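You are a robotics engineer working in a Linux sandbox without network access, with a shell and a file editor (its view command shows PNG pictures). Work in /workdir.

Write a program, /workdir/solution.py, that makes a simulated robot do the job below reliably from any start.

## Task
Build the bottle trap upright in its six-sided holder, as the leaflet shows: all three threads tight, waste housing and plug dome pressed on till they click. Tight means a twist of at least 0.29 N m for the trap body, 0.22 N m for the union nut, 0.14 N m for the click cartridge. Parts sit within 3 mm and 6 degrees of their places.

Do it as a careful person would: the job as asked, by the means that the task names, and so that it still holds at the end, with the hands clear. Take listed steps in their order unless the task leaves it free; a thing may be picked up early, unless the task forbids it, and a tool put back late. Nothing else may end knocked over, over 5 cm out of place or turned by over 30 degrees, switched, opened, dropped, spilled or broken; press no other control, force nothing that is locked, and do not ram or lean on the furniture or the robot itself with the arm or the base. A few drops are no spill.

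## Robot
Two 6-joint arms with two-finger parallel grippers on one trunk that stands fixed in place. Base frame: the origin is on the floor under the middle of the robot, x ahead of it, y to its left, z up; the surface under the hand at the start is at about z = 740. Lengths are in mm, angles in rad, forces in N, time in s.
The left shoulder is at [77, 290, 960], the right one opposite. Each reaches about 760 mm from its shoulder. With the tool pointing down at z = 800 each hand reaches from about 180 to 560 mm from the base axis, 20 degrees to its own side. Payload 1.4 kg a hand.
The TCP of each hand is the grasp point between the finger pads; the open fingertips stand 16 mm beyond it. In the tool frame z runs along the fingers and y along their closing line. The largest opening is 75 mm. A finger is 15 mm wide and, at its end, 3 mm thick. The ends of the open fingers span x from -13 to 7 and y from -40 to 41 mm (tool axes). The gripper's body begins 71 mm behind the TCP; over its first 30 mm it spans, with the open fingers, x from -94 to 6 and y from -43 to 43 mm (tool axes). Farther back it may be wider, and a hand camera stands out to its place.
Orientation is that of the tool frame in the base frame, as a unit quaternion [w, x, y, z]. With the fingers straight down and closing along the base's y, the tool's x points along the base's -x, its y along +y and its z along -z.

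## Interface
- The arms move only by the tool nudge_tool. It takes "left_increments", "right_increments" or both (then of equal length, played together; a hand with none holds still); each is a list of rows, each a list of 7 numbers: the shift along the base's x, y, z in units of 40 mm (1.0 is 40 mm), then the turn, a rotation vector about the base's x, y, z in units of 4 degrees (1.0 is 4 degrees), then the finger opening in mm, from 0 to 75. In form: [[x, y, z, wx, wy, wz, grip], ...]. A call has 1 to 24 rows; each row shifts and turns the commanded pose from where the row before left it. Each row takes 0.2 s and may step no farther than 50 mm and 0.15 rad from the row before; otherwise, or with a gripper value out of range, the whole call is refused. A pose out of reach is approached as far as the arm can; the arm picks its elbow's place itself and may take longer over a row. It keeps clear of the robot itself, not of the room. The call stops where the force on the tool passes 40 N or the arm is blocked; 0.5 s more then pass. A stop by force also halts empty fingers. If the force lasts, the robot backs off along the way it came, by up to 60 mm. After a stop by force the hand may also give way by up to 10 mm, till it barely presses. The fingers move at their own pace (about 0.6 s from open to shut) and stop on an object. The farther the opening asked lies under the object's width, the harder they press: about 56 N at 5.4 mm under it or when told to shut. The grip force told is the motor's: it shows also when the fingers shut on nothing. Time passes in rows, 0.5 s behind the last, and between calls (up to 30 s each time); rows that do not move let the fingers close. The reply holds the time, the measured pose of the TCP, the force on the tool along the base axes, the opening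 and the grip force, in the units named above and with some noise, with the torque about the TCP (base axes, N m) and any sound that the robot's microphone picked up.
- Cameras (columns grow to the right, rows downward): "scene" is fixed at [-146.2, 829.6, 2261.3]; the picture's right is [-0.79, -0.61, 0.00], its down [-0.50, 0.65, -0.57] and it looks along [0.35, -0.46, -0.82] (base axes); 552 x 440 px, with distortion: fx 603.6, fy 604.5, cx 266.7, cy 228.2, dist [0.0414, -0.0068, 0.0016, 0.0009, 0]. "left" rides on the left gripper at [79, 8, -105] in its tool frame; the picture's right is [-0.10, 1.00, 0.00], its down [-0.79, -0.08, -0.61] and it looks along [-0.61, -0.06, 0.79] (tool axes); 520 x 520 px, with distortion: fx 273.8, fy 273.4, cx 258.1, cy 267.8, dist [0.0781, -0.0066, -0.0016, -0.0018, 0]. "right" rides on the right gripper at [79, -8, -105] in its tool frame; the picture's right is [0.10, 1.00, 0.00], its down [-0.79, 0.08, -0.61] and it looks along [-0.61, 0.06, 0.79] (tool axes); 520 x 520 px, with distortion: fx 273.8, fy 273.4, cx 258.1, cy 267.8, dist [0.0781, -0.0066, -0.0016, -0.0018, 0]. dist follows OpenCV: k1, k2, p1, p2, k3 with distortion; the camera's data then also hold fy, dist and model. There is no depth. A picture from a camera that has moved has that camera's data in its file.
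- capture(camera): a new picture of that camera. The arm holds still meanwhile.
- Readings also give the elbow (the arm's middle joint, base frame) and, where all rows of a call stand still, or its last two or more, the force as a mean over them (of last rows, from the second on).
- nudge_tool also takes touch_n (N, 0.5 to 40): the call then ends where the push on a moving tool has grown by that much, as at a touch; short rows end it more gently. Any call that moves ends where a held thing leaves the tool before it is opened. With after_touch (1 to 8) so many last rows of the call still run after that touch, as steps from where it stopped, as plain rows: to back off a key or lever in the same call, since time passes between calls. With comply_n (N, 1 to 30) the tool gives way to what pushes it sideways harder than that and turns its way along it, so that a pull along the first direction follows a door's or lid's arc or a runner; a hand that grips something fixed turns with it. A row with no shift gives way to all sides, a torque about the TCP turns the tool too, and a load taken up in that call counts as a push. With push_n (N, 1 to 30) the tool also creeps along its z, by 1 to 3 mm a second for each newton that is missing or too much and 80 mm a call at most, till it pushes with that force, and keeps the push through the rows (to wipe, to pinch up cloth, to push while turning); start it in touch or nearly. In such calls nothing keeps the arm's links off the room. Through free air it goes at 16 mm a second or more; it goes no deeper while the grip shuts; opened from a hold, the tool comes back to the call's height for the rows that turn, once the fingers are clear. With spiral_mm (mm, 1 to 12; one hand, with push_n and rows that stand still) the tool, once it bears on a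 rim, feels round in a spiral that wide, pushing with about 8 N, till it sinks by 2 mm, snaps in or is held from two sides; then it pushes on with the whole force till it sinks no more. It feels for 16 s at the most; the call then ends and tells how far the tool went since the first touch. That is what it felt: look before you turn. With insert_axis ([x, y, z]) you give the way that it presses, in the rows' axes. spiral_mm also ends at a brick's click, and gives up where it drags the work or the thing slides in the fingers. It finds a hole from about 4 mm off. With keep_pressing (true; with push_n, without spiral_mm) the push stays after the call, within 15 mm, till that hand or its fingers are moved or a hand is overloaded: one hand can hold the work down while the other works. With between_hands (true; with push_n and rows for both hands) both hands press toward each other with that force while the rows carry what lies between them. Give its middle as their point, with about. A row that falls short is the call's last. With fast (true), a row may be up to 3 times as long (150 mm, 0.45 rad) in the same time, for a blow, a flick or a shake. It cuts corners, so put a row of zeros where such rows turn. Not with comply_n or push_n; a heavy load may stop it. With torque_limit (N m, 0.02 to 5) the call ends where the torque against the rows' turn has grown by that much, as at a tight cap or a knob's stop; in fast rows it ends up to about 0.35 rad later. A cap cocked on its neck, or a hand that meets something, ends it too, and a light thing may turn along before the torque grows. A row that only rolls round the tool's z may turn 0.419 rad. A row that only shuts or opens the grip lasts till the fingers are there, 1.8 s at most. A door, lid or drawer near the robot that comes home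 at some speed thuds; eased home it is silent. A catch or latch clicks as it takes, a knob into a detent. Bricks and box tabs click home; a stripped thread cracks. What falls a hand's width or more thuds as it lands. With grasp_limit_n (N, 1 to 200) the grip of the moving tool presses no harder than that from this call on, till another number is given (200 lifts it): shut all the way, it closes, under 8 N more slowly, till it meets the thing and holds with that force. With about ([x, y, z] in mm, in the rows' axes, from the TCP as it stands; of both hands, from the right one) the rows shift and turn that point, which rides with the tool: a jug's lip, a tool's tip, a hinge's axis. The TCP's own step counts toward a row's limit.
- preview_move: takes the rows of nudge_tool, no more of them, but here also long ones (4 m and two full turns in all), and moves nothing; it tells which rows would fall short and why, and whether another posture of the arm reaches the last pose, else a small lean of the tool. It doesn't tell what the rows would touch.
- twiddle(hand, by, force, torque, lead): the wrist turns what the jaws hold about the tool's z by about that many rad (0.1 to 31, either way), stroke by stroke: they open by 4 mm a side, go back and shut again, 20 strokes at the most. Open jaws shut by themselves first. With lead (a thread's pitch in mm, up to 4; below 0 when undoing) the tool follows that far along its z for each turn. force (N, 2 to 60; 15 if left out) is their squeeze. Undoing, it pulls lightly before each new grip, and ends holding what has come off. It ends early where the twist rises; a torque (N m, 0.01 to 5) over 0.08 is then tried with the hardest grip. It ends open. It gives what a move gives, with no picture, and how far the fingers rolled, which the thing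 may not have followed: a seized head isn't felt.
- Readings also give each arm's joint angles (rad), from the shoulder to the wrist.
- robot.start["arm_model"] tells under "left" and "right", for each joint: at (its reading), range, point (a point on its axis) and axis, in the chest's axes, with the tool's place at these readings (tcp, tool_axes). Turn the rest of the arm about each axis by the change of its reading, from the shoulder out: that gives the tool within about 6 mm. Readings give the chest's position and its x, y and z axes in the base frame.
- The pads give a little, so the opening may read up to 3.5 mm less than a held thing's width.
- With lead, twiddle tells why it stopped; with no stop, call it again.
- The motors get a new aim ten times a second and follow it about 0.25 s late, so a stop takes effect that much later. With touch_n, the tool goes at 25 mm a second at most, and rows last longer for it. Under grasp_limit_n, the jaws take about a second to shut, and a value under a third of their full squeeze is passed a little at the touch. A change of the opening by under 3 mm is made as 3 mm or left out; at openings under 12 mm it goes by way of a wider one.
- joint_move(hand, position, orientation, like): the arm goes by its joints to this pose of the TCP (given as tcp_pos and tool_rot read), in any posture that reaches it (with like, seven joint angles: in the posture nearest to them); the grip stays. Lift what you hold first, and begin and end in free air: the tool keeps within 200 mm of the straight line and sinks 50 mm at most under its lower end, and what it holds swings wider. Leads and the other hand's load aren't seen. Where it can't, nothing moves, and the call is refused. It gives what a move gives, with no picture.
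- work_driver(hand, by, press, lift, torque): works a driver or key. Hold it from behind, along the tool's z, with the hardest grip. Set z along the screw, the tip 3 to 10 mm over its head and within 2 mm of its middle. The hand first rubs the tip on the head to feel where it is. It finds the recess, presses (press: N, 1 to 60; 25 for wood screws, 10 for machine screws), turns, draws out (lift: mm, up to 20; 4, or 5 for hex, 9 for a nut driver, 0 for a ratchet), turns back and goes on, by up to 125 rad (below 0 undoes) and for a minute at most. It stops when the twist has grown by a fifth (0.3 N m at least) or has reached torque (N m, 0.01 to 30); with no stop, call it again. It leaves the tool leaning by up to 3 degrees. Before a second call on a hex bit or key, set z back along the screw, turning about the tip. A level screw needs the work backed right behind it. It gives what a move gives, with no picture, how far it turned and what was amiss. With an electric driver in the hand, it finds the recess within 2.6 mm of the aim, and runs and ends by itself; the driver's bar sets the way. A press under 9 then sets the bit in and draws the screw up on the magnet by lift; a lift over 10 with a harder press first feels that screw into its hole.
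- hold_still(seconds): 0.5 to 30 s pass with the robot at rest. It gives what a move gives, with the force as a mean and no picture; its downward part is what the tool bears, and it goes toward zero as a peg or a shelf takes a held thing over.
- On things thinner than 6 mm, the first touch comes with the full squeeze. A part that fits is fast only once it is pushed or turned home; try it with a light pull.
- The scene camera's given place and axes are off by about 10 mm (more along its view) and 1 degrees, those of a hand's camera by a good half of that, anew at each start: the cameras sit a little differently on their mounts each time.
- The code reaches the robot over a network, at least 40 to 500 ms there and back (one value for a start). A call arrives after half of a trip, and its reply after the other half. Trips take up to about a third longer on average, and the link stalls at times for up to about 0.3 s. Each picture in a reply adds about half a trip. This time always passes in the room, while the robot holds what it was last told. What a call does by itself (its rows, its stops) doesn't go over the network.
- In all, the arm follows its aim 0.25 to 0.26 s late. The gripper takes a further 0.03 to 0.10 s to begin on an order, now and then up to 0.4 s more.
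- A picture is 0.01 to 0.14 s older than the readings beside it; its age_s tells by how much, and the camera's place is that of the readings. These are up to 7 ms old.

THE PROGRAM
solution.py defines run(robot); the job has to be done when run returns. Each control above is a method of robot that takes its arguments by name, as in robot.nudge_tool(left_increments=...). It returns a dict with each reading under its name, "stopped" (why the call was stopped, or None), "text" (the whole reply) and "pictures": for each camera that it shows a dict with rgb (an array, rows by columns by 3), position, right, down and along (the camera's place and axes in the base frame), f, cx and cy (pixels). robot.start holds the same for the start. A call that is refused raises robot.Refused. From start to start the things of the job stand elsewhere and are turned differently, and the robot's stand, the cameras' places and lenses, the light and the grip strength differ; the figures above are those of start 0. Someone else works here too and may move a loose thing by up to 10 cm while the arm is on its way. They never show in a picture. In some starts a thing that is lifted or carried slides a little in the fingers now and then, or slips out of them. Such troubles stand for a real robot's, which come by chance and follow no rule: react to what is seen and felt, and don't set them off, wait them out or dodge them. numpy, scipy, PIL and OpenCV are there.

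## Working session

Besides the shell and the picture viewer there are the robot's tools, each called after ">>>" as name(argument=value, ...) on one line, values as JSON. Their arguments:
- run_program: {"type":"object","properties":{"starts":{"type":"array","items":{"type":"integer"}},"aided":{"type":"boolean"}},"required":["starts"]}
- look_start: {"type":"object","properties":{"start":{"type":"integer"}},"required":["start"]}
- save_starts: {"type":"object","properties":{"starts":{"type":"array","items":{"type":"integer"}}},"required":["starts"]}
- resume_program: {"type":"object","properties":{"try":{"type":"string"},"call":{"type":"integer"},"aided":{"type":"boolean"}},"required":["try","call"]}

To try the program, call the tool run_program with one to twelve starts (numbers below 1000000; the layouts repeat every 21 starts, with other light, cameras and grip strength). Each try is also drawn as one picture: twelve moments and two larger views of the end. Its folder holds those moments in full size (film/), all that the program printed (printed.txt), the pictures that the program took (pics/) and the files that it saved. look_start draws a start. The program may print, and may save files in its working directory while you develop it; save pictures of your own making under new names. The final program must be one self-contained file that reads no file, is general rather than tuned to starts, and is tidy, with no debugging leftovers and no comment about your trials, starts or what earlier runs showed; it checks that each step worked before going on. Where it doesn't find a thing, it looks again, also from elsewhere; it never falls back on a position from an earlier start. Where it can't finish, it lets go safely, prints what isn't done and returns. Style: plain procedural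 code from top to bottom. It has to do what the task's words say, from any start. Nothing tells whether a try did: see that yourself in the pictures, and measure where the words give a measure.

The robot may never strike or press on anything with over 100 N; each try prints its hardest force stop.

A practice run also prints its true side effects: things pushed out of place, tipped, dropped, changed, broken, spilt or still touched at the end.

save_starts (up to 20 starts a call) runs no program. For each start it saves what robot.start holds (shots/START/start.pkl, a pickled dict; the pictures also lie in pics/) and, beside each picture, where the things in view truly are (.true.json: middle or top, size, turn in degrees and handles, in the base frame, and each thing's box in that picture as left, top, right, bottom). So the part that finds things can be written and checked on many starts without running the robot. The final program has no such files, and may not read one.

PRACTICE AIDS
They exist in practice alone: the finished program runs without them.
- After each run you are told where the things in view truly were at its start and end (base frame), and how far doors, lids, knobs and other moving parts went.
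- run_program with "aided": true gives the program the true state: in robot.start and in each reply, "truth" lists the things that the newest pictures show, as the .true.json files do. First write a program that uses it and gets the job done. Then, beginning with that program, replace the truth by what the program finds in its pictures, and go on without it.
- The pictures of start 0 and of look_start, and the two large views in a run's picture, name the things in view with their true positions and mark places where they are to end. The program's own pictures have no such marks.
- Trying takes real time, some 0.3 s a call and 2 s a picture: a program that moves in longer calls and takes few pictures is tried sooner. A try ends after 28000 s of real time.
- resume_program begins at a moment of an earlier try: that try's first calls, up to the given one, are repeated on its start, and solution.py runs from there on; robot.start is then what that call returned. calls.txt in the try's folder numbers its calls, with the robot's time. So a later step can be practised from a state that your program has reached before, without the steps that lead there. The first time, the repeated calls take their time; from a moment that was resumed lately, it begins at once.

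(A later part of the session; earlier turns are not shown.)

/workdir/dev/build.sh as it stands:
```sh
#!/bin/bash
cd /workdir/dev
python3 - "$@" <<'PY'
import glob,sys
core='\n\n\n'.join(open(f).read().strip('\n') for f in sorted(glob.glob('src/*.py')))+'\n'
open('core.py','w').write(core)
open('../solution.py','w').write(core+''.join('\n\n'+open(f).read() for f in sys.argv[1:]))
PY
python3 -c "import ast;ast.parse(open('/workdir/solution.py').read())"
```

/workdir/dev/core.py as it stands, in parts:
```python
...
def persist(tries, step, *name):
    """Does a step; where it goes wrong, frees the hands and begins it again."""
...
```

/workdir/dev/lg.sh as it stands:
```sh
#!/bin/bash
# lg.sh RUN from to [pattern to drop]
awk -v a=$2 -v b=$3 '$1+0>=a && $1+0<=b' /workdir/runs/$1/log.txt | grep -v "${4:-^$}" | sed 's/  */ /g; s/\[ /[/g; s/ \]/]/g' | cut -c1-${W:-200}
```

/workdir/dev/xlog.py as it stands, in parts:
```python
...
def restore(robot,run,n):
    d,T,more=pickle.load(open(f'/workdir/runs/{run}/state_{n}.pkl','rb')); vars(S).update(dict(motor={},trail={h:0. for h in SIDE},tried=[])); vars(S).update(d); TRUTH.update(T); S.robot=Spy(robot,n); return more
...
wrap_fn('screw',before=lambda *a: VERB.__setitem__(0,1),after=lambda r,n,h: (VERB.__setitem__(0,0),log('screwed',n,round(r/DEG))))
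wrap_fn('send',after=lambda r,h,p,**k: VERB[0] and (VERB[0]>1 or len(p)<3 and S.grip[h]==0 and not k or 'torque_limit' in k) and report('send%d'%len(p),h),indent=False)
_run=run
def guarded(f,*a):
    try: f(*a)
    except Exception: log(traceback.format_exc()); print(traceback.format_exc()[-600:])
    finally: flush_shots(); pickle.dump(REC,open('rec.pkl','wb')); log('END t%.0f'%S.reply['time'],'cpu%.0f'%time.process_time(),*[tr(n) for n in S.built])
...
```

>>> run_program(starts=[49,55,60,46,47,58,53,63,66,72,73,83], aided=true)

```text
start 49: the program ran to its end; ended at 2 s after 1 calls; force stops 0; side effects: none; picture: runs/053_start49/film.png
truly, at the start (base frame, mm): trap cup middle [608.0, 56.0, 769.0], turned -25.0 degrees; cup seal middle [465.0, -117.0, 756.0], turned -90.0 degrees; dip tube middle [674.0, 326.0, 790.0], turned -163.0 degrees; cone washer middle [465.0, -185.0, 758.0], turned -90.0 degrees; basin gasket middle [301.0, -336.0, 744.0], turned 102.0 degrees; waste strainer middle [310.0, -229.0, 751.0], turned 171.0 degrees; trap body middle [458.0, 217.0, 766.0], turned 78.0 degrees; union nut middle [655.0, 511.0, 752.0], turned -8.0 degrees; waste housing middle [401.0, 313.0, 764.0], turned -43.0 degrees; click cartridge middle [517.0, -238.0, 753.0], turned 35.0 degrees; plug dome middle [599.0, -217.0, 751.0], turned -65.0 degrees
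truly, at the end (base frame, mm): trap cup middle [608.0, 56.0, 769.0], turned -25.0 degrees; cup seal middle [465.0, -117.0, 756.0], turned -90.0 degrees; dip tube middle [674.0, 326.0, 790.0], turned -163.0 degrees; cone washer middle [465.0, -185.0, 758.0], turned -90.0 degrees; basin gasket middle [301.0, -336.0, 744.0], turned 102.0 degrees; waste strainer middle [310.0, -229.0, 751.0], turned 171.0 degrees; trap body middle [458.0, 217.0, 766.0], turned 78.0 degrees; union nut middle [655.0, 511.0, 752.0], turned -8.0 degrees; waste housing middle [401.0, 313.0, 764.0], turned -43.0 degrees; click cartridge middle [517.0, -238.0, 753.0], turned 35.0 degrees; plug dome middle [599.0, -217.0, 751.0], turned -65.0 degrees
y", line 2116, in persist
    return step(*name)
  File "solution.py", line 2189, in g
    try: r=f(*a,**k)
           ~^^^^^^^^
  File "solution.py", line 1830, in survey
    park(hand)
    ~~~~^^^^^^
  File "solution.py", line 425, in park
    travel(hand, pose, make_room)
    ~~~~~~^^^^^^^^^^^^^^^^^^^^^^^
  File "solution.py", line 410, in travel
    if send(hand, path, make_room)["stopped"]:
       ~~~~^^^^^^^^^^^^^^^^^^^^^^^
  File "solution.py", line 2191, in g
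    if after: after(r,*a,**k)
              ~~~~~^^^^^^^^^^
TypeError: <lambda>() takes 3 positional arguments but 4 were given

start 55: the program ran to its end; ended at 4 s after 1 calls; force stops 0; side effects: none; picture: runs/053_start55/film.png
truly, at the start (base frame, mm): trap cup middle [456.0, -204.0, 769.0], turned -33.0 degrees; cup seal middle [515.0, -317.0, 756.0], turned -90.0 degrees; dip tube middle [527.0, 190.0, 790.0], turned -65.0 degrees; cone washer middle [515.0, -385.0, 758.0], turned -90.0 degrees; basin gasket middle [468.0, -11.0, 744.0], turned 20.0 degrees; waste strainer middle [399.0, -449.0, 751.0], turned 21.0 degrees; trap body middle [615.0, -6.0, 766.0], turned -22.0 degrees; union nut middle [430.0, 257.0, 752.0], turned -60.0 degrees; waste housing middle [435.0, 155.0, 764.0], turned 42.0 degrees; click cartridge middle [314.0, -336.0, 751.0], turned 84.0 degrees; plug dome middle [672.0, -327.0, 751.0], turned 174.0 degrees
truly, at the end (base frame, mm): trap cup middle [456.0, -204.0, 769.0], turned -33.0 degrees; cup seal middle [515.0, -317.0, 756.0], turned -90.0 degrees; dip tube middle [527.0, 190.0, 790.0], turned -65.0 degrees; cone washer middle [515.0, -385.0, 758.0], turned -90.0 degrees; basin gasket middle [468.0, -11.0, 744.0], turned 20.0 degrees; waste strainer middle [399.0, -449.0, 751.0], turned 21.0 degrees; trap body middle [615.0, -6.0, 766.0], turned -22.0 degrees; union nut middle [430.0, 257.0, 752.0], turned -60.0 degrees; waste housing middle [435.0, 155.0, 764.0], turned 42.0 degrees; click cartridge middle [314.0, -336.0, 751.0], turned 84.0 degrees; plug dome middle [672.0, -327.0, 751.0], turned 174.0 degrees
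y", line 2116, in persist
    return step(*name)
  File "solution.py", line 2189, in g
    try: r=f(*a,**k)
           ~^^^^^^^^
  File "solution.py", line 1830, in survey
    park(hand)
    ~~~~^^^^^^
  File "solution.py", line 425, in park
    travel(hand, pose, make_room)
    ~~~~~~^^^^^^^^^^^^^^^^^^^^^^^
  File "solution.py", line 410, in travel
    if send(hand, path, make_room)["stopped"]:
       ~~~~^^^^^^^^^^^^^^^^^^^^^^^
  File "solution.py", line 2191, in g
    if after: after(r,*a,**k)
              ~~~~~^^^^^^^^^^
TypeError: <lambda>() takes 3 positional arguments but 4 were given

start 60: the program ran to its end; ended at 3 s after 1 calls; force stops 0; side effects: none; picture: runs/053_start60/film.png
truly, at the start (base frame, mm): trap cup middle [498.0, 173.0, 769.0], turned 74.0 degrees; cup seal middle [465.0, -267.0, 756.0], turned -90.0 degrees; dip tube middle [438.0, 327.0, 790.0], turned -125.0 degrees; cone washer middle [465.0, -343.0, 758.0], turned -93.0 degrees; basin gasket middle [378.0, -384.0, 744.0], turned -154.0 degrees; waste strainer middle [620.0, -434.0, 751.0], turned -120.0 degrees; trap body middle [389.0, 166.0, 766.0], turned 91.0 degrees; union nut middle [546.0, 53.0, 752.0], turned -64.0 degrees; waste housing middle [592.0, 291.0, 764.0], turned 80.0 degrees; click cartridge middle [636.0, -319.0, 751.0], turned 142.0 degrees; plug dome middle [583.0, -235.0, 751.0], turned 31.0 degrees
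truly, at the end (base frame, mm): trap cup middle [498.0, 173.0, 769.0], turned 74.0 degrees; cup seal middle [465.0, -267.0, 756.0], turned -90.0 degrees; dip tube middle [438.0, 327.0, 790.0], turned -125.0 degrees; cone washer middle [465.0, -343.0, 758.0], turned -93.0 degrees; basin gasket middle [378.0, -384.0, 744.0], turned -154.0 degrees; waste strainer middle [620.0, -434.0, 751.0], turned -120.0 degrees; trap body middle [389.0, 166.0, 766.0], turned 91.0 degrees; union nut middle [546.0, 53.0, 752.0], turned -64.0 degrees; waste housing middle [592.0, 291.0, 764.0], turned 80.0 degrees; click cartridge middle [636.0, -319.0, 751.0], turned 142.0 degrees; plug dome middle [583.0, -235.0, 751.0], turned 31.0 degrees
y", line 2116, in persist
    return step(*name)
  File "solution.py", line 2189, in g
    try: r=f(*a,**k)
           ~^^^^^^^^
  File "solution.py", line 1830, in survey
    park(hand)
    ~~~~^^^^^^
  File "solution.py", line 425, in park
    travel(hand, pose, make_room)
    ~~~~~~^^^^^^^^^^^^^^^^^^^^^^^
  File "solution.py", line 410, in travel
    if send(hand, path, make_room)["stopped"]:
       ~~~~^^^^^^^^^^^^^^^^^^^^^^^
  File "solution.py", line 2191, in g
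    if after: after(r,*a,**k)
              ~~~~~^^^^^^^^^^
TypeError: <lambda>() takes 3 positional arguments but 4 were given

start 46: the program ran to its end; ended at 2 s after 1 calls; force stops 0; side effects: none; picture: runs/053_start46/film.png
truly, at the start (base frame, mm): trap cup middle [582.0, 220.0, 769.0], turned -92.0 degrees; cup seal middle [465.0, -67.0, 756.0], turned -90.0 degrees; dip tube middle [535.0, 350.0, 790.0], turned 80.0 degrees; cone washer middle [461.0, -156.0, 758.0], turned -90.0 degrees; basin gasket middle [565.0, -330.0, 744.0], turned -114.0 degrees; waste strainer middle [386.0, 62.0, 751.0], turned -11.0 degrees; trap body middle [376.0, 333.0, 766.0], turned -132.0 degrees; union nut middle [645.0, 116.0, 752.0], turned 27.0 degrees; waste housing middle [482.0, 446.0, 764.0], turned -172.0 degrees; click cartridge middle [638.0, -213.0, 751.0], turned 82.0 degrees; plug dome middle [599.0, -86.0, 751.0], turned -59.0 degrees
truly, at the end (base frame, mm): trap cup middle [582.0, 220.0, 769.0], turned -92.0 degrees; cup seal middle [465.0, -67.0, 756.0], turned -90.0 degrees; dip tube middle [535.0, 350.0, 790.0], turned 80.0 degrees; cone washer middle [461.0, -156.0, 758.0], turned -90.0 degrees; basin gasket middle [565.0, -330.0, 744.0], turned -114.0 degrees; waste strainer middle [386.0, 62.0, 751.0], turned -11.0 degrees; trap body middle [376.0, 333.0, 766.0], turned -132.0 degrees; union nut middle [645.0, 116.0, 752.0], turned 27.0 degrees; waste housing middle [482.0, 446.0, 764.0], turned -172.0 degrees; click cartridge middle [638.0, -213.0, 751.0], turned 82.0 degrees; plug dome middle [599.0, -86.0, 751.0], turned -59.0 degrees
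y", line 2116, in persist
    return step(*name)
  File "solution.py", line 2189, in g
    try: r=f(*a,**k)
           ~^^^^^^^^
  File "solution.py", line 1830, in survey
    park(hand)
    ~~~~^^^^^^
  File "solution.py", line 425, in park
    travel(hand, pose, make_room)
    ~~~~~~^^^^^^^^^^^^^^^^^^^^^^^
  File "solution.py", line 410, in travel
    if send(hand, path, make_room)["stopped"]:
       ~~~~^^^^^^^^^^^^^^^^^^^^^^^
  File "solution.py", line 2191, in g
    if after: after(r,*a,**k)
              ~~~~~^^^^^^^^^^
TypeError: <lambda>() takes 3 positional arguments but 4 were given

start 47: the program ran to its end; ended at 5 s after 1 calls; force stops 0; side effects: none; picture: runs/053_start47/film.png
truly, at the start (base frame, mm): trap cup middle [475.0, -46.0, 769.0], turned -173.0 degrees; cup seal middle [465.0, -467.0, 756.0], turned -90.0 degrees; dip tube middle [613.0, 56.0, 790.0], turned 111.0 degrees; cone washer middle [461.0, -548.0, 758.0], turned -91.0 degrees; basin gasket middle [496.0, -399.0, 744.0], turned -138.0 degrees; waste strainer middle [606.0, -340.0, 751.0], turned -37.0 degrees; trap body middle [349.0, -246.0, 766.0], turned -126.0 degrees; union nut middle [368.0, -114.0, 752.0], turned -121.0 degrees; waste housing middle [614.0, -137.0, 764.0], turned -87.0 degrees; click cartridge middle [352.0, -328.0, 751.0], turned 168.0 degrees; plug dome middle [599.0, -479.0, 751.0], turned 100.0 degrees
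truly, at the end (base frame, mm): trap cup middle [475.0, -46.0, 769.0], turned -173.0 degrees; cup seal middle [465.0, -467.0, 756.0], turned -90.0 degrees; dip tube middle [613.0, 56.0, 790.0], turned 111.0 degrees; cone washer middle [461.0, -548.0, 758.0], turned -91.0 degrees; basin gasket middle [496.0, -399.0, 744.0], turned -138.0 degrees; waste strainer middle [606.0, -340.0, 751.0], turned -37.0 degrees; trap body middle [349.0, -246.0, 766.0], turned -126.0 degrees; union nut middle [368.0, -114.0, 752.0], turned -121.0 degrees; waste housing middle [614.0, -137.0, 764.0], turned -87.0 degrees; click cartridge middle [352.0, -328.0, 751.0], turned 168.0 degrees; plug dome middle [599.0, -479.0, 751.0], turned 100.0 degrees
y", line 2116, in persist
    return step(*name)
  File "solution.py", line 2189, in g
    try: r=f(*a,**k)
           ~^^^^^^^^
  File "solution.py", line 1830, in survey
    park(hand)
    ~~~~^^^^^^
  File "solution.py", line 425, in park
    travel(hand, pose, make_room)
    ~~~~~~^^^^^^^^^^^^^^^^^^^^^^^
  File "solution.py", line 410, in travel
    if send(hand, path, make_room)["stopped"]:
       ~~~~^^^^^^^^^^^^^^^^^^^^^^^
  File "solution.py", line 2191, in g
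    if after: after(r,*a,**k)
              ~~~~~^^^^^^^^^^
TypeError: <lambda>() takes 3 positional arguments but 4 were given

start 58: the program ran to its end; ended at 2 s after 1 calls; force stops 0; side effects: none; picture: runs/053_start58/film.png
truly, at the start (base frame, mm): trap cup middle [665.0, 25.0, 769.0], turned -127.0 degrees; cup seal middle [352.0, -305.0, 756.0], turned -135.0 degrees; dip tube middle [467.0, -5.0, 790.0], turned 70.0 degrees; cone washer middle [305.0, -353.0, 758.0], turned -134.0 degrees; basin gasket middle [531.0, -613.0, 744.0], turned -116.0 degrees; trap body middle [475.0, -131.0, 766.0], turned 95.0 degrees; union nut middle [650.0, -86.0, 752.0], turned 148.0 degrees; waste housing middle [659.0, -201.0, 764.0], turned -102.0 degrees; click cartridge middle [434.0, -478.0, 751.0], turned 21.0 degrees; plug dome middle [448.0, -371.0, 751.0], turned 103.0 degrees
truly, at the end (base frame, mm): trap cup middle [665.0, 25.0, 769.0], turned -127.0 degrees; cup seal middle [352.0, -305.0, 756.0], turned -135.0 degrees; dip tube middle [467.0, -5.0, 790.0], turned 70.0 degrees; cone washer middle [305.0, -353.0, 758.0], turned -134.0 degrees; basin gasket middle [531.0, -613.0, 744.0], turned -116.0 degrees; trap body middle [475.0, -131.0, 766.0], turned 95.0 degrees; union nut middle [650.0, -86.0, 752.0], turned 148.0 degrees; waste housing middle [659.0, -201.0, 764.0], turned -102.0 degrees; click cartridge middle [434.0, -478.0, 751.0], turned 21.0 degrees; plug dome middle [448.0, -371.0, 751.0], turned 103.0 degrees
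y", line 2116, in persist
    return step(*name)
  File "solution.py", line 2189, in g
    try: r=f(*a,**k)
           ~^^^^^^^^
  File "solution.py", line 1830, in survey
    park(hand)
    ~~~~^^^^^^
  File "solution.py", line 425, in park
    travel(hand, pose, make_room)
    ~~~~~~^^^^^^^^^^^^^^^^^^^^^^^
  File "solution.py", line 410, in travel
    if send(hand, path, make_room)["stopped"]:
       ~~~~^^^^^^^^^^^^^^^^^^^^^^^
  File "solution.py", line 2191, in g
    if after: after(r,*a,**k)
              ~~~~~^^^^^^^^^^
TypeError: <lambda>() takes 3 positional arguments but 4 were given

start 53: the program ran to its end; ended at 2 s after 1 calls; force stops 0; side effects: none; picture: runs/053_start53/film.png
truly, at the start (base frame, mm): trap cup middle [369.0, 216.0, 769.0], turned 171.0 degrees; cup seal middle [462.0, -67.0, 756.0], turned -90.0 degrees; dip tube middle [387.0, 143.0, 790.0], turned 172.0 degrees; cone washer middle [468.0, -145.0, 758.0], turned -87.0 degrees; basin gasket middle [622.0, 115.0, 744.0], turned -2.0 degrees; waste strainer middle [615.0, -210.0, 751.0], turned 157.0 degrees; trap body middle [478.0, 366.0, 766.0], turned -168.0 degrees; union nut middle [613.0, 220.0, 752.0], turned 40.0 degrees; waste housing middle [652.0, 376.0, 764.0], turned 123.0 degrees; click cartridge middle [342.0, -73.0, 751.0], turned 173.0 degrees; plug dome middle [478.0, -349.0, 751.0], turned -82.0 degrees
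truly, at the end (base frame, mm): trap cup middle [369.0, 216.0, 769.0], turned 171.0 degrees; cup seal middle [462.0, -67.0, 756.0], turned -90.0 degrees; dip tube middle [387.0, 143.0, 790.0], turned 172.0 degrees; cone washer middle [468.0, -145.0, 758.0], turned -87.0 degrees; basin gasket middle [622.0, 115.0, 744.0], turned -2.0 degrees; waste strainer middle [615.0, -210.0, 751.0], turned 157.0 degrees; trap body middle [478.0, 366.0, 766.0], turned -168.0 degrees; union nut middle [613.0, 220.0, 752.0], turned 40.0 degrees; waste housing middle [652.0, 376.0, 764.0], turned 123.0 degrees; click cartridge middle [342.0, -73.0, 751.0], turned 173.0 degrees; plug dome middle [478.0, -349.0, 751.0], turned -82.0 degrees
y", line 2116, in persist
    return step(*name)
  File "solution.py", line 2189, in g
    try: r=f(*a,**k)
           ~^^^^^^^^
  File "solution.py", line 1830, in survey
    park(hand)
    ~~~~^^^^^^
  File "solution.py", line 425, in park
    travel(hand, pose, make_room)
    ~~~~~~^^^^^^^^^^^^^^^^^^^^^^^
  File "solution.py", line 410, in travel
    if send(hand, path, make_room)["stopped"]:
       ~~~~^^^^^^^^^^^^^^^^^^^^^^^
  File "solution.py", line 2191, in g
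    if after: after(r,*a,**k)
              ~~~~~^^^^^^^^^^
TypeError: <lambda>() takes 3 positional arguments but 4 were given

start 63: the program ran to its end; ended at 4 s after 1 calls; force stops 0; side effects: none; picture: runs/053_start63/film.png
truly, at the start (base frame, mm): trap cup middle [625.0, -140.0, 769.0], turned -100.0 degrees; cup seal middle [465.0, -167.0, 756.0], turned -90.0 degrees; dip tube middle [521.0, 242.0, 790.0], turned -168.0 degrees; cone washer middle [465.0, -246.0, 758.0], turned -94.0 degrees; basin gasket middle [527.0, -456.0, 744.0], turned 50.0 degrees; waste strainer middle [648.0, -352.0, 751.0], turned -124.0 degrees; trap body middle [323.0, 280.0, 766.0], turned -175.0 degrees; union nut middle [422.0, -81.0, 752.0], turned -147.0 degrees; waste housing middle [505.0, 324.0, 764.0], turned 59.0 degrees; click cartridge middle [747.0, -283.0, 751.0], turned 42.0 degrees; plug dome middle [298.0, -276.0, 751.0], turned -166.0 degrees
truly, at the end (base frame, mm): trap cup middle [625.0, -140.0, 769.0], turned -100.0 degrees; cup seal middle [465.0, -167.0, 756.0], turned -90.0 degrees; dip tube middle [521.0, 242.0, 790.0], turned -168.0 degrees; cone washer middle [465.0, -246.0, 758.0], turned -94.0 degrees; basin gasket middle [527.0, -456.0, 744.0], turned 50.0 degrees; waste strainer middle [648.0, -352.0, 751.0], turned -124.0 degrees; trap body middle [323.0, 280.0, 766.0], turned -175.0 degrees; union nut middle [422.0, -81.0, 752.0], turned -147.0 degrees; waste housing middle [505.0, 324.0, 764.0], turned 59.0 degrees; click cartridge middle [747.0, -283.0, 751.0], turned 42.0 degrees; plug dome middle [298.0, -276.0, 751.0], turned -166.0 degrees
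y", line 2116, in persist
    return step(*name)
  File "solution.py", line 2189, in g
    try: r=f(*a,**k)
           ~^^^^^^^^
  File "solution.py", line 1830, in survey
    park(hand)
    ~~~~^^^^^^
  File "solution.py", line 425, in park
    travel(hand, pose, make_room)
    ~~~~~~^^^^^^^^^^^^^^^^^^^^^^^
  File "solution.py", line 410, in travel
    if send(hand, path, make_room)["stopped"]:
       ~~~~^^^^^^^^^^^^^^^^^^^^^^^
  File "solution.py", line 2191, in g
    if after: after(r,*a,**k)
              ~~~~~^^^^^^^^^^
TypeError: <lambda>() takes 3 positional arguments but 4 were given

start 66: the program ran to its end; ended at 4 s after 1 calls; force stops 0; side effects: none; picture: runs/053_start66/film.png
truly, at the start (base frame, mm): trap cup middle [386.0, -95.0, 769.0], turned 112.0 degrees; cup seal middle [356.0, -299.0, 756.0], turned -138.0 degrees; dip tube middle [588.0, -27.0, 790.0], turned 158.0 degrees; cone washer middle [304.0, -354.0, 758.0], turned -135.0 degrees; basin gasket middle [626.0, -97.0, 744.0], turned -161.0 degrees; waste strainer middle [438.0, -432.0, 751.0], turned 71.0 degrees; trap body middle [686.0, -160.0, 766.0], turned -142.0 degrees; union nut middle [402.0, -204.0, 752.0], turned -18.0 degrees; waste housing middle [711.0, -22.0, 764.0], turned 124.0 degrees; click cartridge middle [501.0, -279.0, 759.0], turned -12.0 degrees; plug dome middle [382.0, -580.0, 751.0], turned 154.0 degrees; leaflet middle [751.0, -384.0, 873.0], turned -126.0 degrees
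truly, at the end (base frame, mm): trap cup middle [386.0, -95.0, 769.0], turned 112.0 degrees; cup seal middle [356.0, -299.0, 756.0], turned -138.0 degrees; dip tube middle [588.0, -27.0, 790.0], turned 158.0 degrees; cone washer middle [304.0, -354.0, 758.0], turned -135.0 degrees; basin gasket middle [626.0, -97.0, 744.0], turned -161.0 degrees; waste strainer middle [438.0, -432.0, 751.0], turned 71.0 degrees; trap body middle [686.0, -160.0, 766.0], turned -142.0 degrees; union nut middle [402.0, -204.0, 752.0], turned -18.0 degrees; waste housing middle [711.0, -22.0, 764.0], turned 124.0 degrees; click cartridge middle [501.0, -279.0, 759.0], turned -12.0 degrees; plug dome middle [382.0, -580.0, 751.0], turned 154.0 degrees; leaflet middle [751.0, -384.0, 873.0], turned -126.0 degrees
y", line 2116, in persist
    return step(*name)
  File "solution.py", line 2189, in g
    try: r=f(*a,**k)
           ~^^^^^^^^
  File "solution.py", line 1830, in survey
    park(hand)
    ~~~~^^^^^^
  File "solution.py", line 425, in park
    travel(hand, pose, make_room)
    ~~~~~~^^^^^^^^^^^^^^^^^^^^^^^
  File "solution.py", line 410, in travel
    if send(hand, path, make_room)["stopped"]:
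       ~~~~^^^^^^^^^^^^^^^^^^^^^^^
  File "solution.py", line 2191, in g
    if after: after(r,*a,**k)
              ~~~~~^^^^^^^^^^
TypeError: <lambda>() takes 3 positional arguments but 4 were given

start 72: the program ran to its end; ended at 2 s after 1 calls; force stops 0; side effects: none; picture: runs/053_start72/film.png
truly, at the start (base frame, mm): trap cup middle [362.0, 163.0, 769.0], turned -175.0 degrees; cup seal middle [470.0, -62.0, 756.0], turned -95.0 degrees; dip tube middle [588.0, 248.0, 790.0], turned -116.0 degrees; cone washer middle [464.0, -142.0, 758.0], turned -94.0 degrees; basin gasket middle [703.0, -251.0, 744.0], turned -15.0 degrees; waste strainer middle [615.0, 162.0, 751.0], turned 172.0 degrees; trap body middle [498.0, 329.0, 766.0], turned 106.0 degrees; union nut middle [389.0, 471.0, 752.0], turned -122.0 degrees; waste housing middle [520.0, 455.0, 764.0], turned 14.0 degrees; click cartridge middle [509.0, 31.0, 759.0], turned 168.0 degrees; plug dome middle [619.0, -26.0, 751.0], turned -5.0 degrees
truly, at the end (base frame, mm): trap cup middle [362.0, 163.0, 769.0], turned -175.0 degrees; cup seal middle [470.0, -62.0, 756.0], turned -95.0 degrees; dip tube middle [588.0, 248.0, 790.0], turned -116.0 degrees; cone washer middle [464.0, -142.0, 758.0], turned -94.0 degrees; basin gasket middle [703.0, -251.0, 744.0], turned -15.0 degrees; waste strainer middle [615.0, 162.0, 751.0], turned 172.0 degrees; trap body middle [498.0, 329.0, 766.0], turned 106.0 degrees; union nut middle [389.0, 471.0, 752.0], turned -122.0 degrees; waste housing middle [520.0, 455.0, 764.0], turned 14.0 degrees; click cartridge middle [509.0, 31.0, 759.0], turned 168.0 degrees; plug dome middle [619.0, -26.0, 751.0], turned -5.0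 degrees
y", line 2116, in persist
    return step(*name)
  File "solution.py", line 2189, in g
    try: r=f(*a,**k)
           ~^^^^^^^^
  File "solution.py", line 1830, in survey
    park(hand)
    ~~~~^^^^^^
  File "solution.py", line 425, in park
    travel(hand, pose, make_room)
    ~~~~~~^^^^^^^^^^^^^^^^^^^^^^^
  File "solution.py", line 410, in travel
    if send(hand, path, make_room)["stopped"]:
       ~~~~^^^^^^^^^^^^^^^^^^^^^^^
  File "solution.py", line 2191, in g
    if after: after(r,*a,**k)
              ~~~~~^^^^^^^^^^
TypeError: <lambda>() takes 3 positional arguments but 4 were given

start 73: the program ran to its end; ended at 2 s after 1 calls; force stops 0; side effects: none; picture: runs/053_start73/film.png
truly, at the start (base frame, mm): trap cup middle [409.0, 144.0, 769.0], turned 0.0 degrees; cup seal middle [465.0, -67.0, 756.0], turned -90.0 degrees; dip tube middle [450.0, 490.0, 790.0], turned 126.0 degrees; cone washer middle [464.0, -146.0, 758.0], turned -94.0 degrees; basin gasket middle [580.0, 222.0, 744.0], turned -67.0 degrees; waste strainer middle [304.0, -155.0, 751.0], turned -145.0 degrees; trap body middle [399.0, 356.0, 766.0], turned -52.0 degrees; union nut middle [480.0, 259.0, 752.0], turned -167.0 degrees; waste housing middle [516.0, 377.0, 764.0], turned 66.0 degrees; click cartridge middle [674.0, -302.0, 751.0], turned 10.0 degrees; plug dome middle [587.0, -36.0, 751.0], turned 156.0 degrees
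truly, at the end (base frame, mm): trap cup middle [409.0, 144.0, 769.0], turned 0.0 degrees; cup seal middle [465.0, -67.0, 756.0], turned -90.0 degrees; dip tube middle [450.0, 490.0, 790.0], turned 126.0 degrees; cone washer middle [464.0, -146.0, 758.0], turned -94.0 degrees; basin gasket middle [580.0, 222.0, 744.0], turned -67.0 degrees; waste strainer middle [304.0, -155.0, 751.0], turned -145.0 degrees; trap body middle [399.0, 356.0, 766.0], turned -52.0 degrees; union nut middle [480.0, 259.0, 752.0], turned -167.0 degrees; waste housing middle [516.0, 377.0, 764.0], turned 66.0 degrees; click cartridge middle [674.0, -302.0, 751.0], turned 10.0 degrees; plug dome middle [587.0, -36.0, 751.0], turned 156.0 degrees
y", line 2116, in persist
    return step(*name)
  File "solution.py", line 2189, in g
    try: r=f(*a,**k)
           ~^^^^^^^^
  File "solution.py", line 1830, in survey
    park(hand)
    ~~~~^^^^^^
  File "solution.py", line 425, in park
    travel(hand, pose, make_room)
    ~~~~~~^^^^^^^^^^^^^^^^^^^^^^^
  File "solution.py", line 410, in travel
    if send(hand, path, make_room)["stopped"]:
       ~~~~^^^^^^^^^^^^^^^^^^^^^^^
  File "solution.py", line 2191, in g
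    if after: after(r,*a,**k)
              ~~~~~^^^^^^^^^^
TypeError: <lambda>() takes 3 positional arguments but 4 were given

start 83: the program ran to its end; ended at 4 s after 1 calls; force stops 0; side effects: none; picture: runs/053_start83/film.png
truly, at the start (base frame, mm): trap cup middle [377.0, -185.0, 769.0], turned -69.0 degrees; cup seal middle [357.0, -308.0, 756.0], turned -136.0 degrees; dip tube middle [686.0, 96.0, 790.0], turned 88.0 degrees; cone washer middle [304.0, -353.0, 758.0], turned -135.0 degrees; basin gasket middle [569.0, -334.0, 744.0], turned -137.0 degrees; waste strainer middle [433.0, -448.0, 751.0], turned 163.0 degrees; trap body middle [537.0, -18.0, 766.0], turned 106.0 degrees; union nut middle [445.0, -110.0, 752.0], turned -74.0 degrees; waste housing middle [657.0, -81.0, 764.0], turned -72.0 degrees; click cartridge middle [314.0, -132.0, 751.0], turned -143.0 degrees; plug dome middle [419.0, -580.0, 751.0], turned 13.0 degrees
truly, at the end (base frame, mm): trap cup middle [377.0, -185.0, 769.0], turned -69.0 degrees; cup seal middle [357.0, -308.0, 756.0], turned -136.0 degrees; dip tube middle [686.0, 96.0, 790.0], turned 88.0 degrees; cone washer middle [304.0, -353.0, 758.0], turned -135.0 degrees; basin gasket middle [569.0, -334.0, 744.0], turned -137.0 degrees; waste strainer middle [433.0, -448.0, 751.0], turned 163.0 degrees; trap body middle [537.0, -18.0, 766.0], turned 106.0 degrees; union nut middle [445.0, -110.0, 752.0], turned -74.0 degrees; waste housing middle [657.0, -81.0, 764.0], turned -72.0 degrees; click cartridge middle [314.0, -132.0, 751.0], turned -143.0 degrees; plug dome middle [419.0, -580.0, 751.0], turned 13.0 degrees
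y", line 2116, in persist
    return step(*name)
  File "solution.py", line 2189, in g
    try: r=f(*a,**k)
           ~^^^^^^^^
  File "solution.py", line 1830, in survey
    park(hand)
    ~~~~^^^^^^
  File "solution.py", line 425, in park
    travel(hand, pose, make_room)
    ~~~~~~^^^^^^^^^^^^^^^^^^^^^^^
  File "solution.py", line 410, in travel
    if send(hand, path, make_room)["stopped"]:
       ~~~~^^^^^^^^^^^^^^^^^^^^^^^
  File "solution.py", line 2191, in g
    if after: after(r,*a,**k)
              ~~~~~^^^^^^^^^^
TypeError: <lambda>() takes 3 positional arguments but 4 were given
```

```bash
cd /workdir/dev && sed -i "s/wrap_fn('send',after=lambda r,h,p,\*\*k:/wrap_fn('send',after=lambda r,h,p,*a,**k:/" xlog.py && cat > r1.py <<'EOF'
def main(robot):
    restore(robot,'052_start55',276)
    persist(4,tighten,'body')
    persist(6,build_in,'tube')
def run(robot): guarded(main,robot)
EOF
./build.sh xlog.py r1.py
```

```text
(no output)
```

>>> resume_program(try="052_start55", call=276, aided=true)

```text
start 55: the program ran to its end; ended at 697 s after 128 calls; force stops 0; side effects: none; picture: runs/054_start55/film.png
truly, at the start (base frame, mm): trap cup middle [456.0, -204.0, 769.0], turned -33.0 degrees; cup seal middle [515.0, -317.0, 756.0], turned -90.0 degrees; dip tube middle [527.0, 190.0, 790.0], turned -65.0 degrees; cone washer middle [515.0, -385.0, 758.0], turned -90.0 degrees; basin gasket middle [468.0, -11.0, 744.0], turned 20.0 degrees; waste strainer middle [399.0, -449.0, 751.0], turned 21.0 degrees; trap body middle [615.0, -6.0, 766.0], turned -22.0 degrees; union nut middle [430.0, 257.0, 752.0], turned -60.0 degrees; waste housing middle [435.0, 155.0, 764.0], turned 42.0 degrees; click cartridge middle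 [314.0, -336.0, 751.0], turned 84.0 degrees; plug dome middle [672.0, -327.0, 751.0], turned 174.0 degrees
truly, at the end (base frame, mm): trap cup middle [570.0, -150.0, 777.0], turned -32.0 degrees; cup seal middle [570.0, -150.0, 794.0], turned -56.0 degrees; dip tube middle [571.0, -150.0, 874.0], turned -91.0 degrees; cone washer middle [515.0, -385.0, 758.0], turned -90.0 degrees; waste strainer middle [399.0, -449.0, 751.0], turned 21.0 degrees; trap body middle [570.0, -142.0, 832.0], turned 87.0 degrees; union nut middle [430.0, 257.0, 752.0], turned -60.0 degrees; waste housing middle [435.0, 155.0, 764.0], turned 42.0 degrees; click cartridge middle [314.0, -336.0, 751.0], turned 84.0 degrees; plug dome middle [672.0, -327.0, 751.0], turned 174.0 degrees; leaflet middle [818.0, -38.0, 873.0], turned -76.0 degrees
```

```bash
cd /workdir/dev && ./sm.sh 054_start55; W=170 ./lg.sh 054_start55 276 360
```

```text
054_start55 735deg s.73 | 330 TUBE L s.72 | END 404 cpu9
 276 ===== tighten body t472 cpu1
 277 strokes [37. 76. -44.]
 280 reg r [-1.5 -1.7 0.6] 0.68/329
 282 reg r [-1.6 -0.7 0.6] 0.64/337
 291 reg r [8.4 7.4 -3.3] 0.69/287
 297 send25 at [559.8 -149.1 879.2] lag [2.8 4. -4.8] F [-7.8, -3.6, 4.1] T [0.14, 0.07, 0.02] gap 38.8
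 301 send24 at [560.3 -149.8 879.2] lag [2.3 4.7 -5.9] F [-9.4, -2.7, 5.6] T [0.09, 0.12, 0.08] gap 38.8
 305 send24 at [560.6 -148.5 878.2] lag [2. 3.3 -5.8] F [-9.6, -3.9, 4.3] T [0.21, 0.11, 0.03] gap 39.1
 309 send24 at [560.6 -149.8 878.] lag [2. 4.6 -6.7] F [-9.4, -3.6, 4.4] T [0.04, -0.01, 0.0] gap 39.1
 313 send24 at [560.9 -148.4 874.9] lag [1.7 3.3 -4.6] F [-7.6, -4.1, 1.3] T [0.04, 0.1, 0.02] gap 39.4
 318 send48 at [561.1 -148.5 874.2] lag [1.5 3.4 -4.9] F [-10.7, -6.2, 1.4] T [0.09, 0.01, 0.05] gap 39.4
 322 send48 at [562.8 -158.6 875.4] lag [0. 0. 0.] F [-4.5, -1.2, -0.5] T [0.0, -0.06, -0.01] gap 39.4
 323 send1 at [562.2 -159. 875.2] lag [-4.5 -2.7 -3.2] F [9.6, 0.9, 2.5] T [0.03, 0.14, 0.2] gap 39.4
 324 send1 at [562.1 -158.8 874.9] lag [-4.4 -2.7 -3.] F [4.7, -0.2, 1.5] T [0.0, 0.1, 0.32] gap 39.4
 325 send1 at [561.9 -158.1 874.5] lag [-4.1 -3.1 -2.6] F [-4.6, -0.4, -0.4] T [-0.03, -0.03, 0.51] gap 39.4
 326 send1 at [562.1 -157.8 874.8] lag [-4.3 -3.1 -3.] F [8.6, 0.0, 2.2] T [0.02, 0.18, 0.68] gap 39.4
 327 send1 at [562.2 -157.5 875.] lag [-0. -0.3 -0.2] F [4.2, 0.3, 2.4] T [-0.03, 0.11, -0.01] gap 39.4
 329 screwed body 735
 329 ===== check_seat body right t605 cpu3
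 330 reg r [2.6 2.8 -1.4] 0.66/113
 330 see body 0.73(0.73)/222 moved [0.2 0.2 -0.3] at [0.2 0.2 91.7] lean [0.3 0.2] T[body [570.0, -142.0] yaw 87.0 tilt 0 z [796.0, 868.0]]
 330 SEAT body 0.73 [0.2 0.2 -0.3] [0.3 0.2]
 330 ===== build_in tube t605 cpu3
 330 direct tube 140 0.77
 330 take tube right 0 [45. 56. 0.] q2 1.04
 333 resting tube 14 0.59/121 [0.2 0. 1.8] [0.1 0.1 0.] T[tube [527.0, 190.0] yaw -65.0 tilt 0 z [740.0, 840.0]]
 342 resting tube 4 0.65/100 [-2.7 -1.5 3.4] [0. 0.1 0.] T[tube [527.0, 190.0] yaw -65.0 tilt 0 z [740.0, 840.0]]
 349 resting tube 4 0.62/100 [-0.8 1.1 -0.8] [0. 0.1 0.] T[tube [527.0, 190.0] yaw -65.0 tilt 0 z [740.0, 840.0]]
 359 held tube 0.71/100 [-2.6 -0. -1.] [0. -0. -0.] gap 31.0 T[tube [504.0, 165.0] yaw -65.0 tilt 1 z [783.0, 884.0]]
 359 taken True gap 31.0
 359 ===== put_in tube right t641 cpu5
```

```bash
cd /workdir/dev && ./build.sh xlog.py && tail -3 ../solution.py | cut -c1-100
```

```text
    except Exception: log(traceback.format_exc()); print(traceback.format_exc()[-600:])
    finally: flush_shots(); pickle.dump(REC,open('rec.pkl','wb')); log('END t%.0f'%S.reply['time'],'
def run(robot): guarded(_run,Spy(robot))
```

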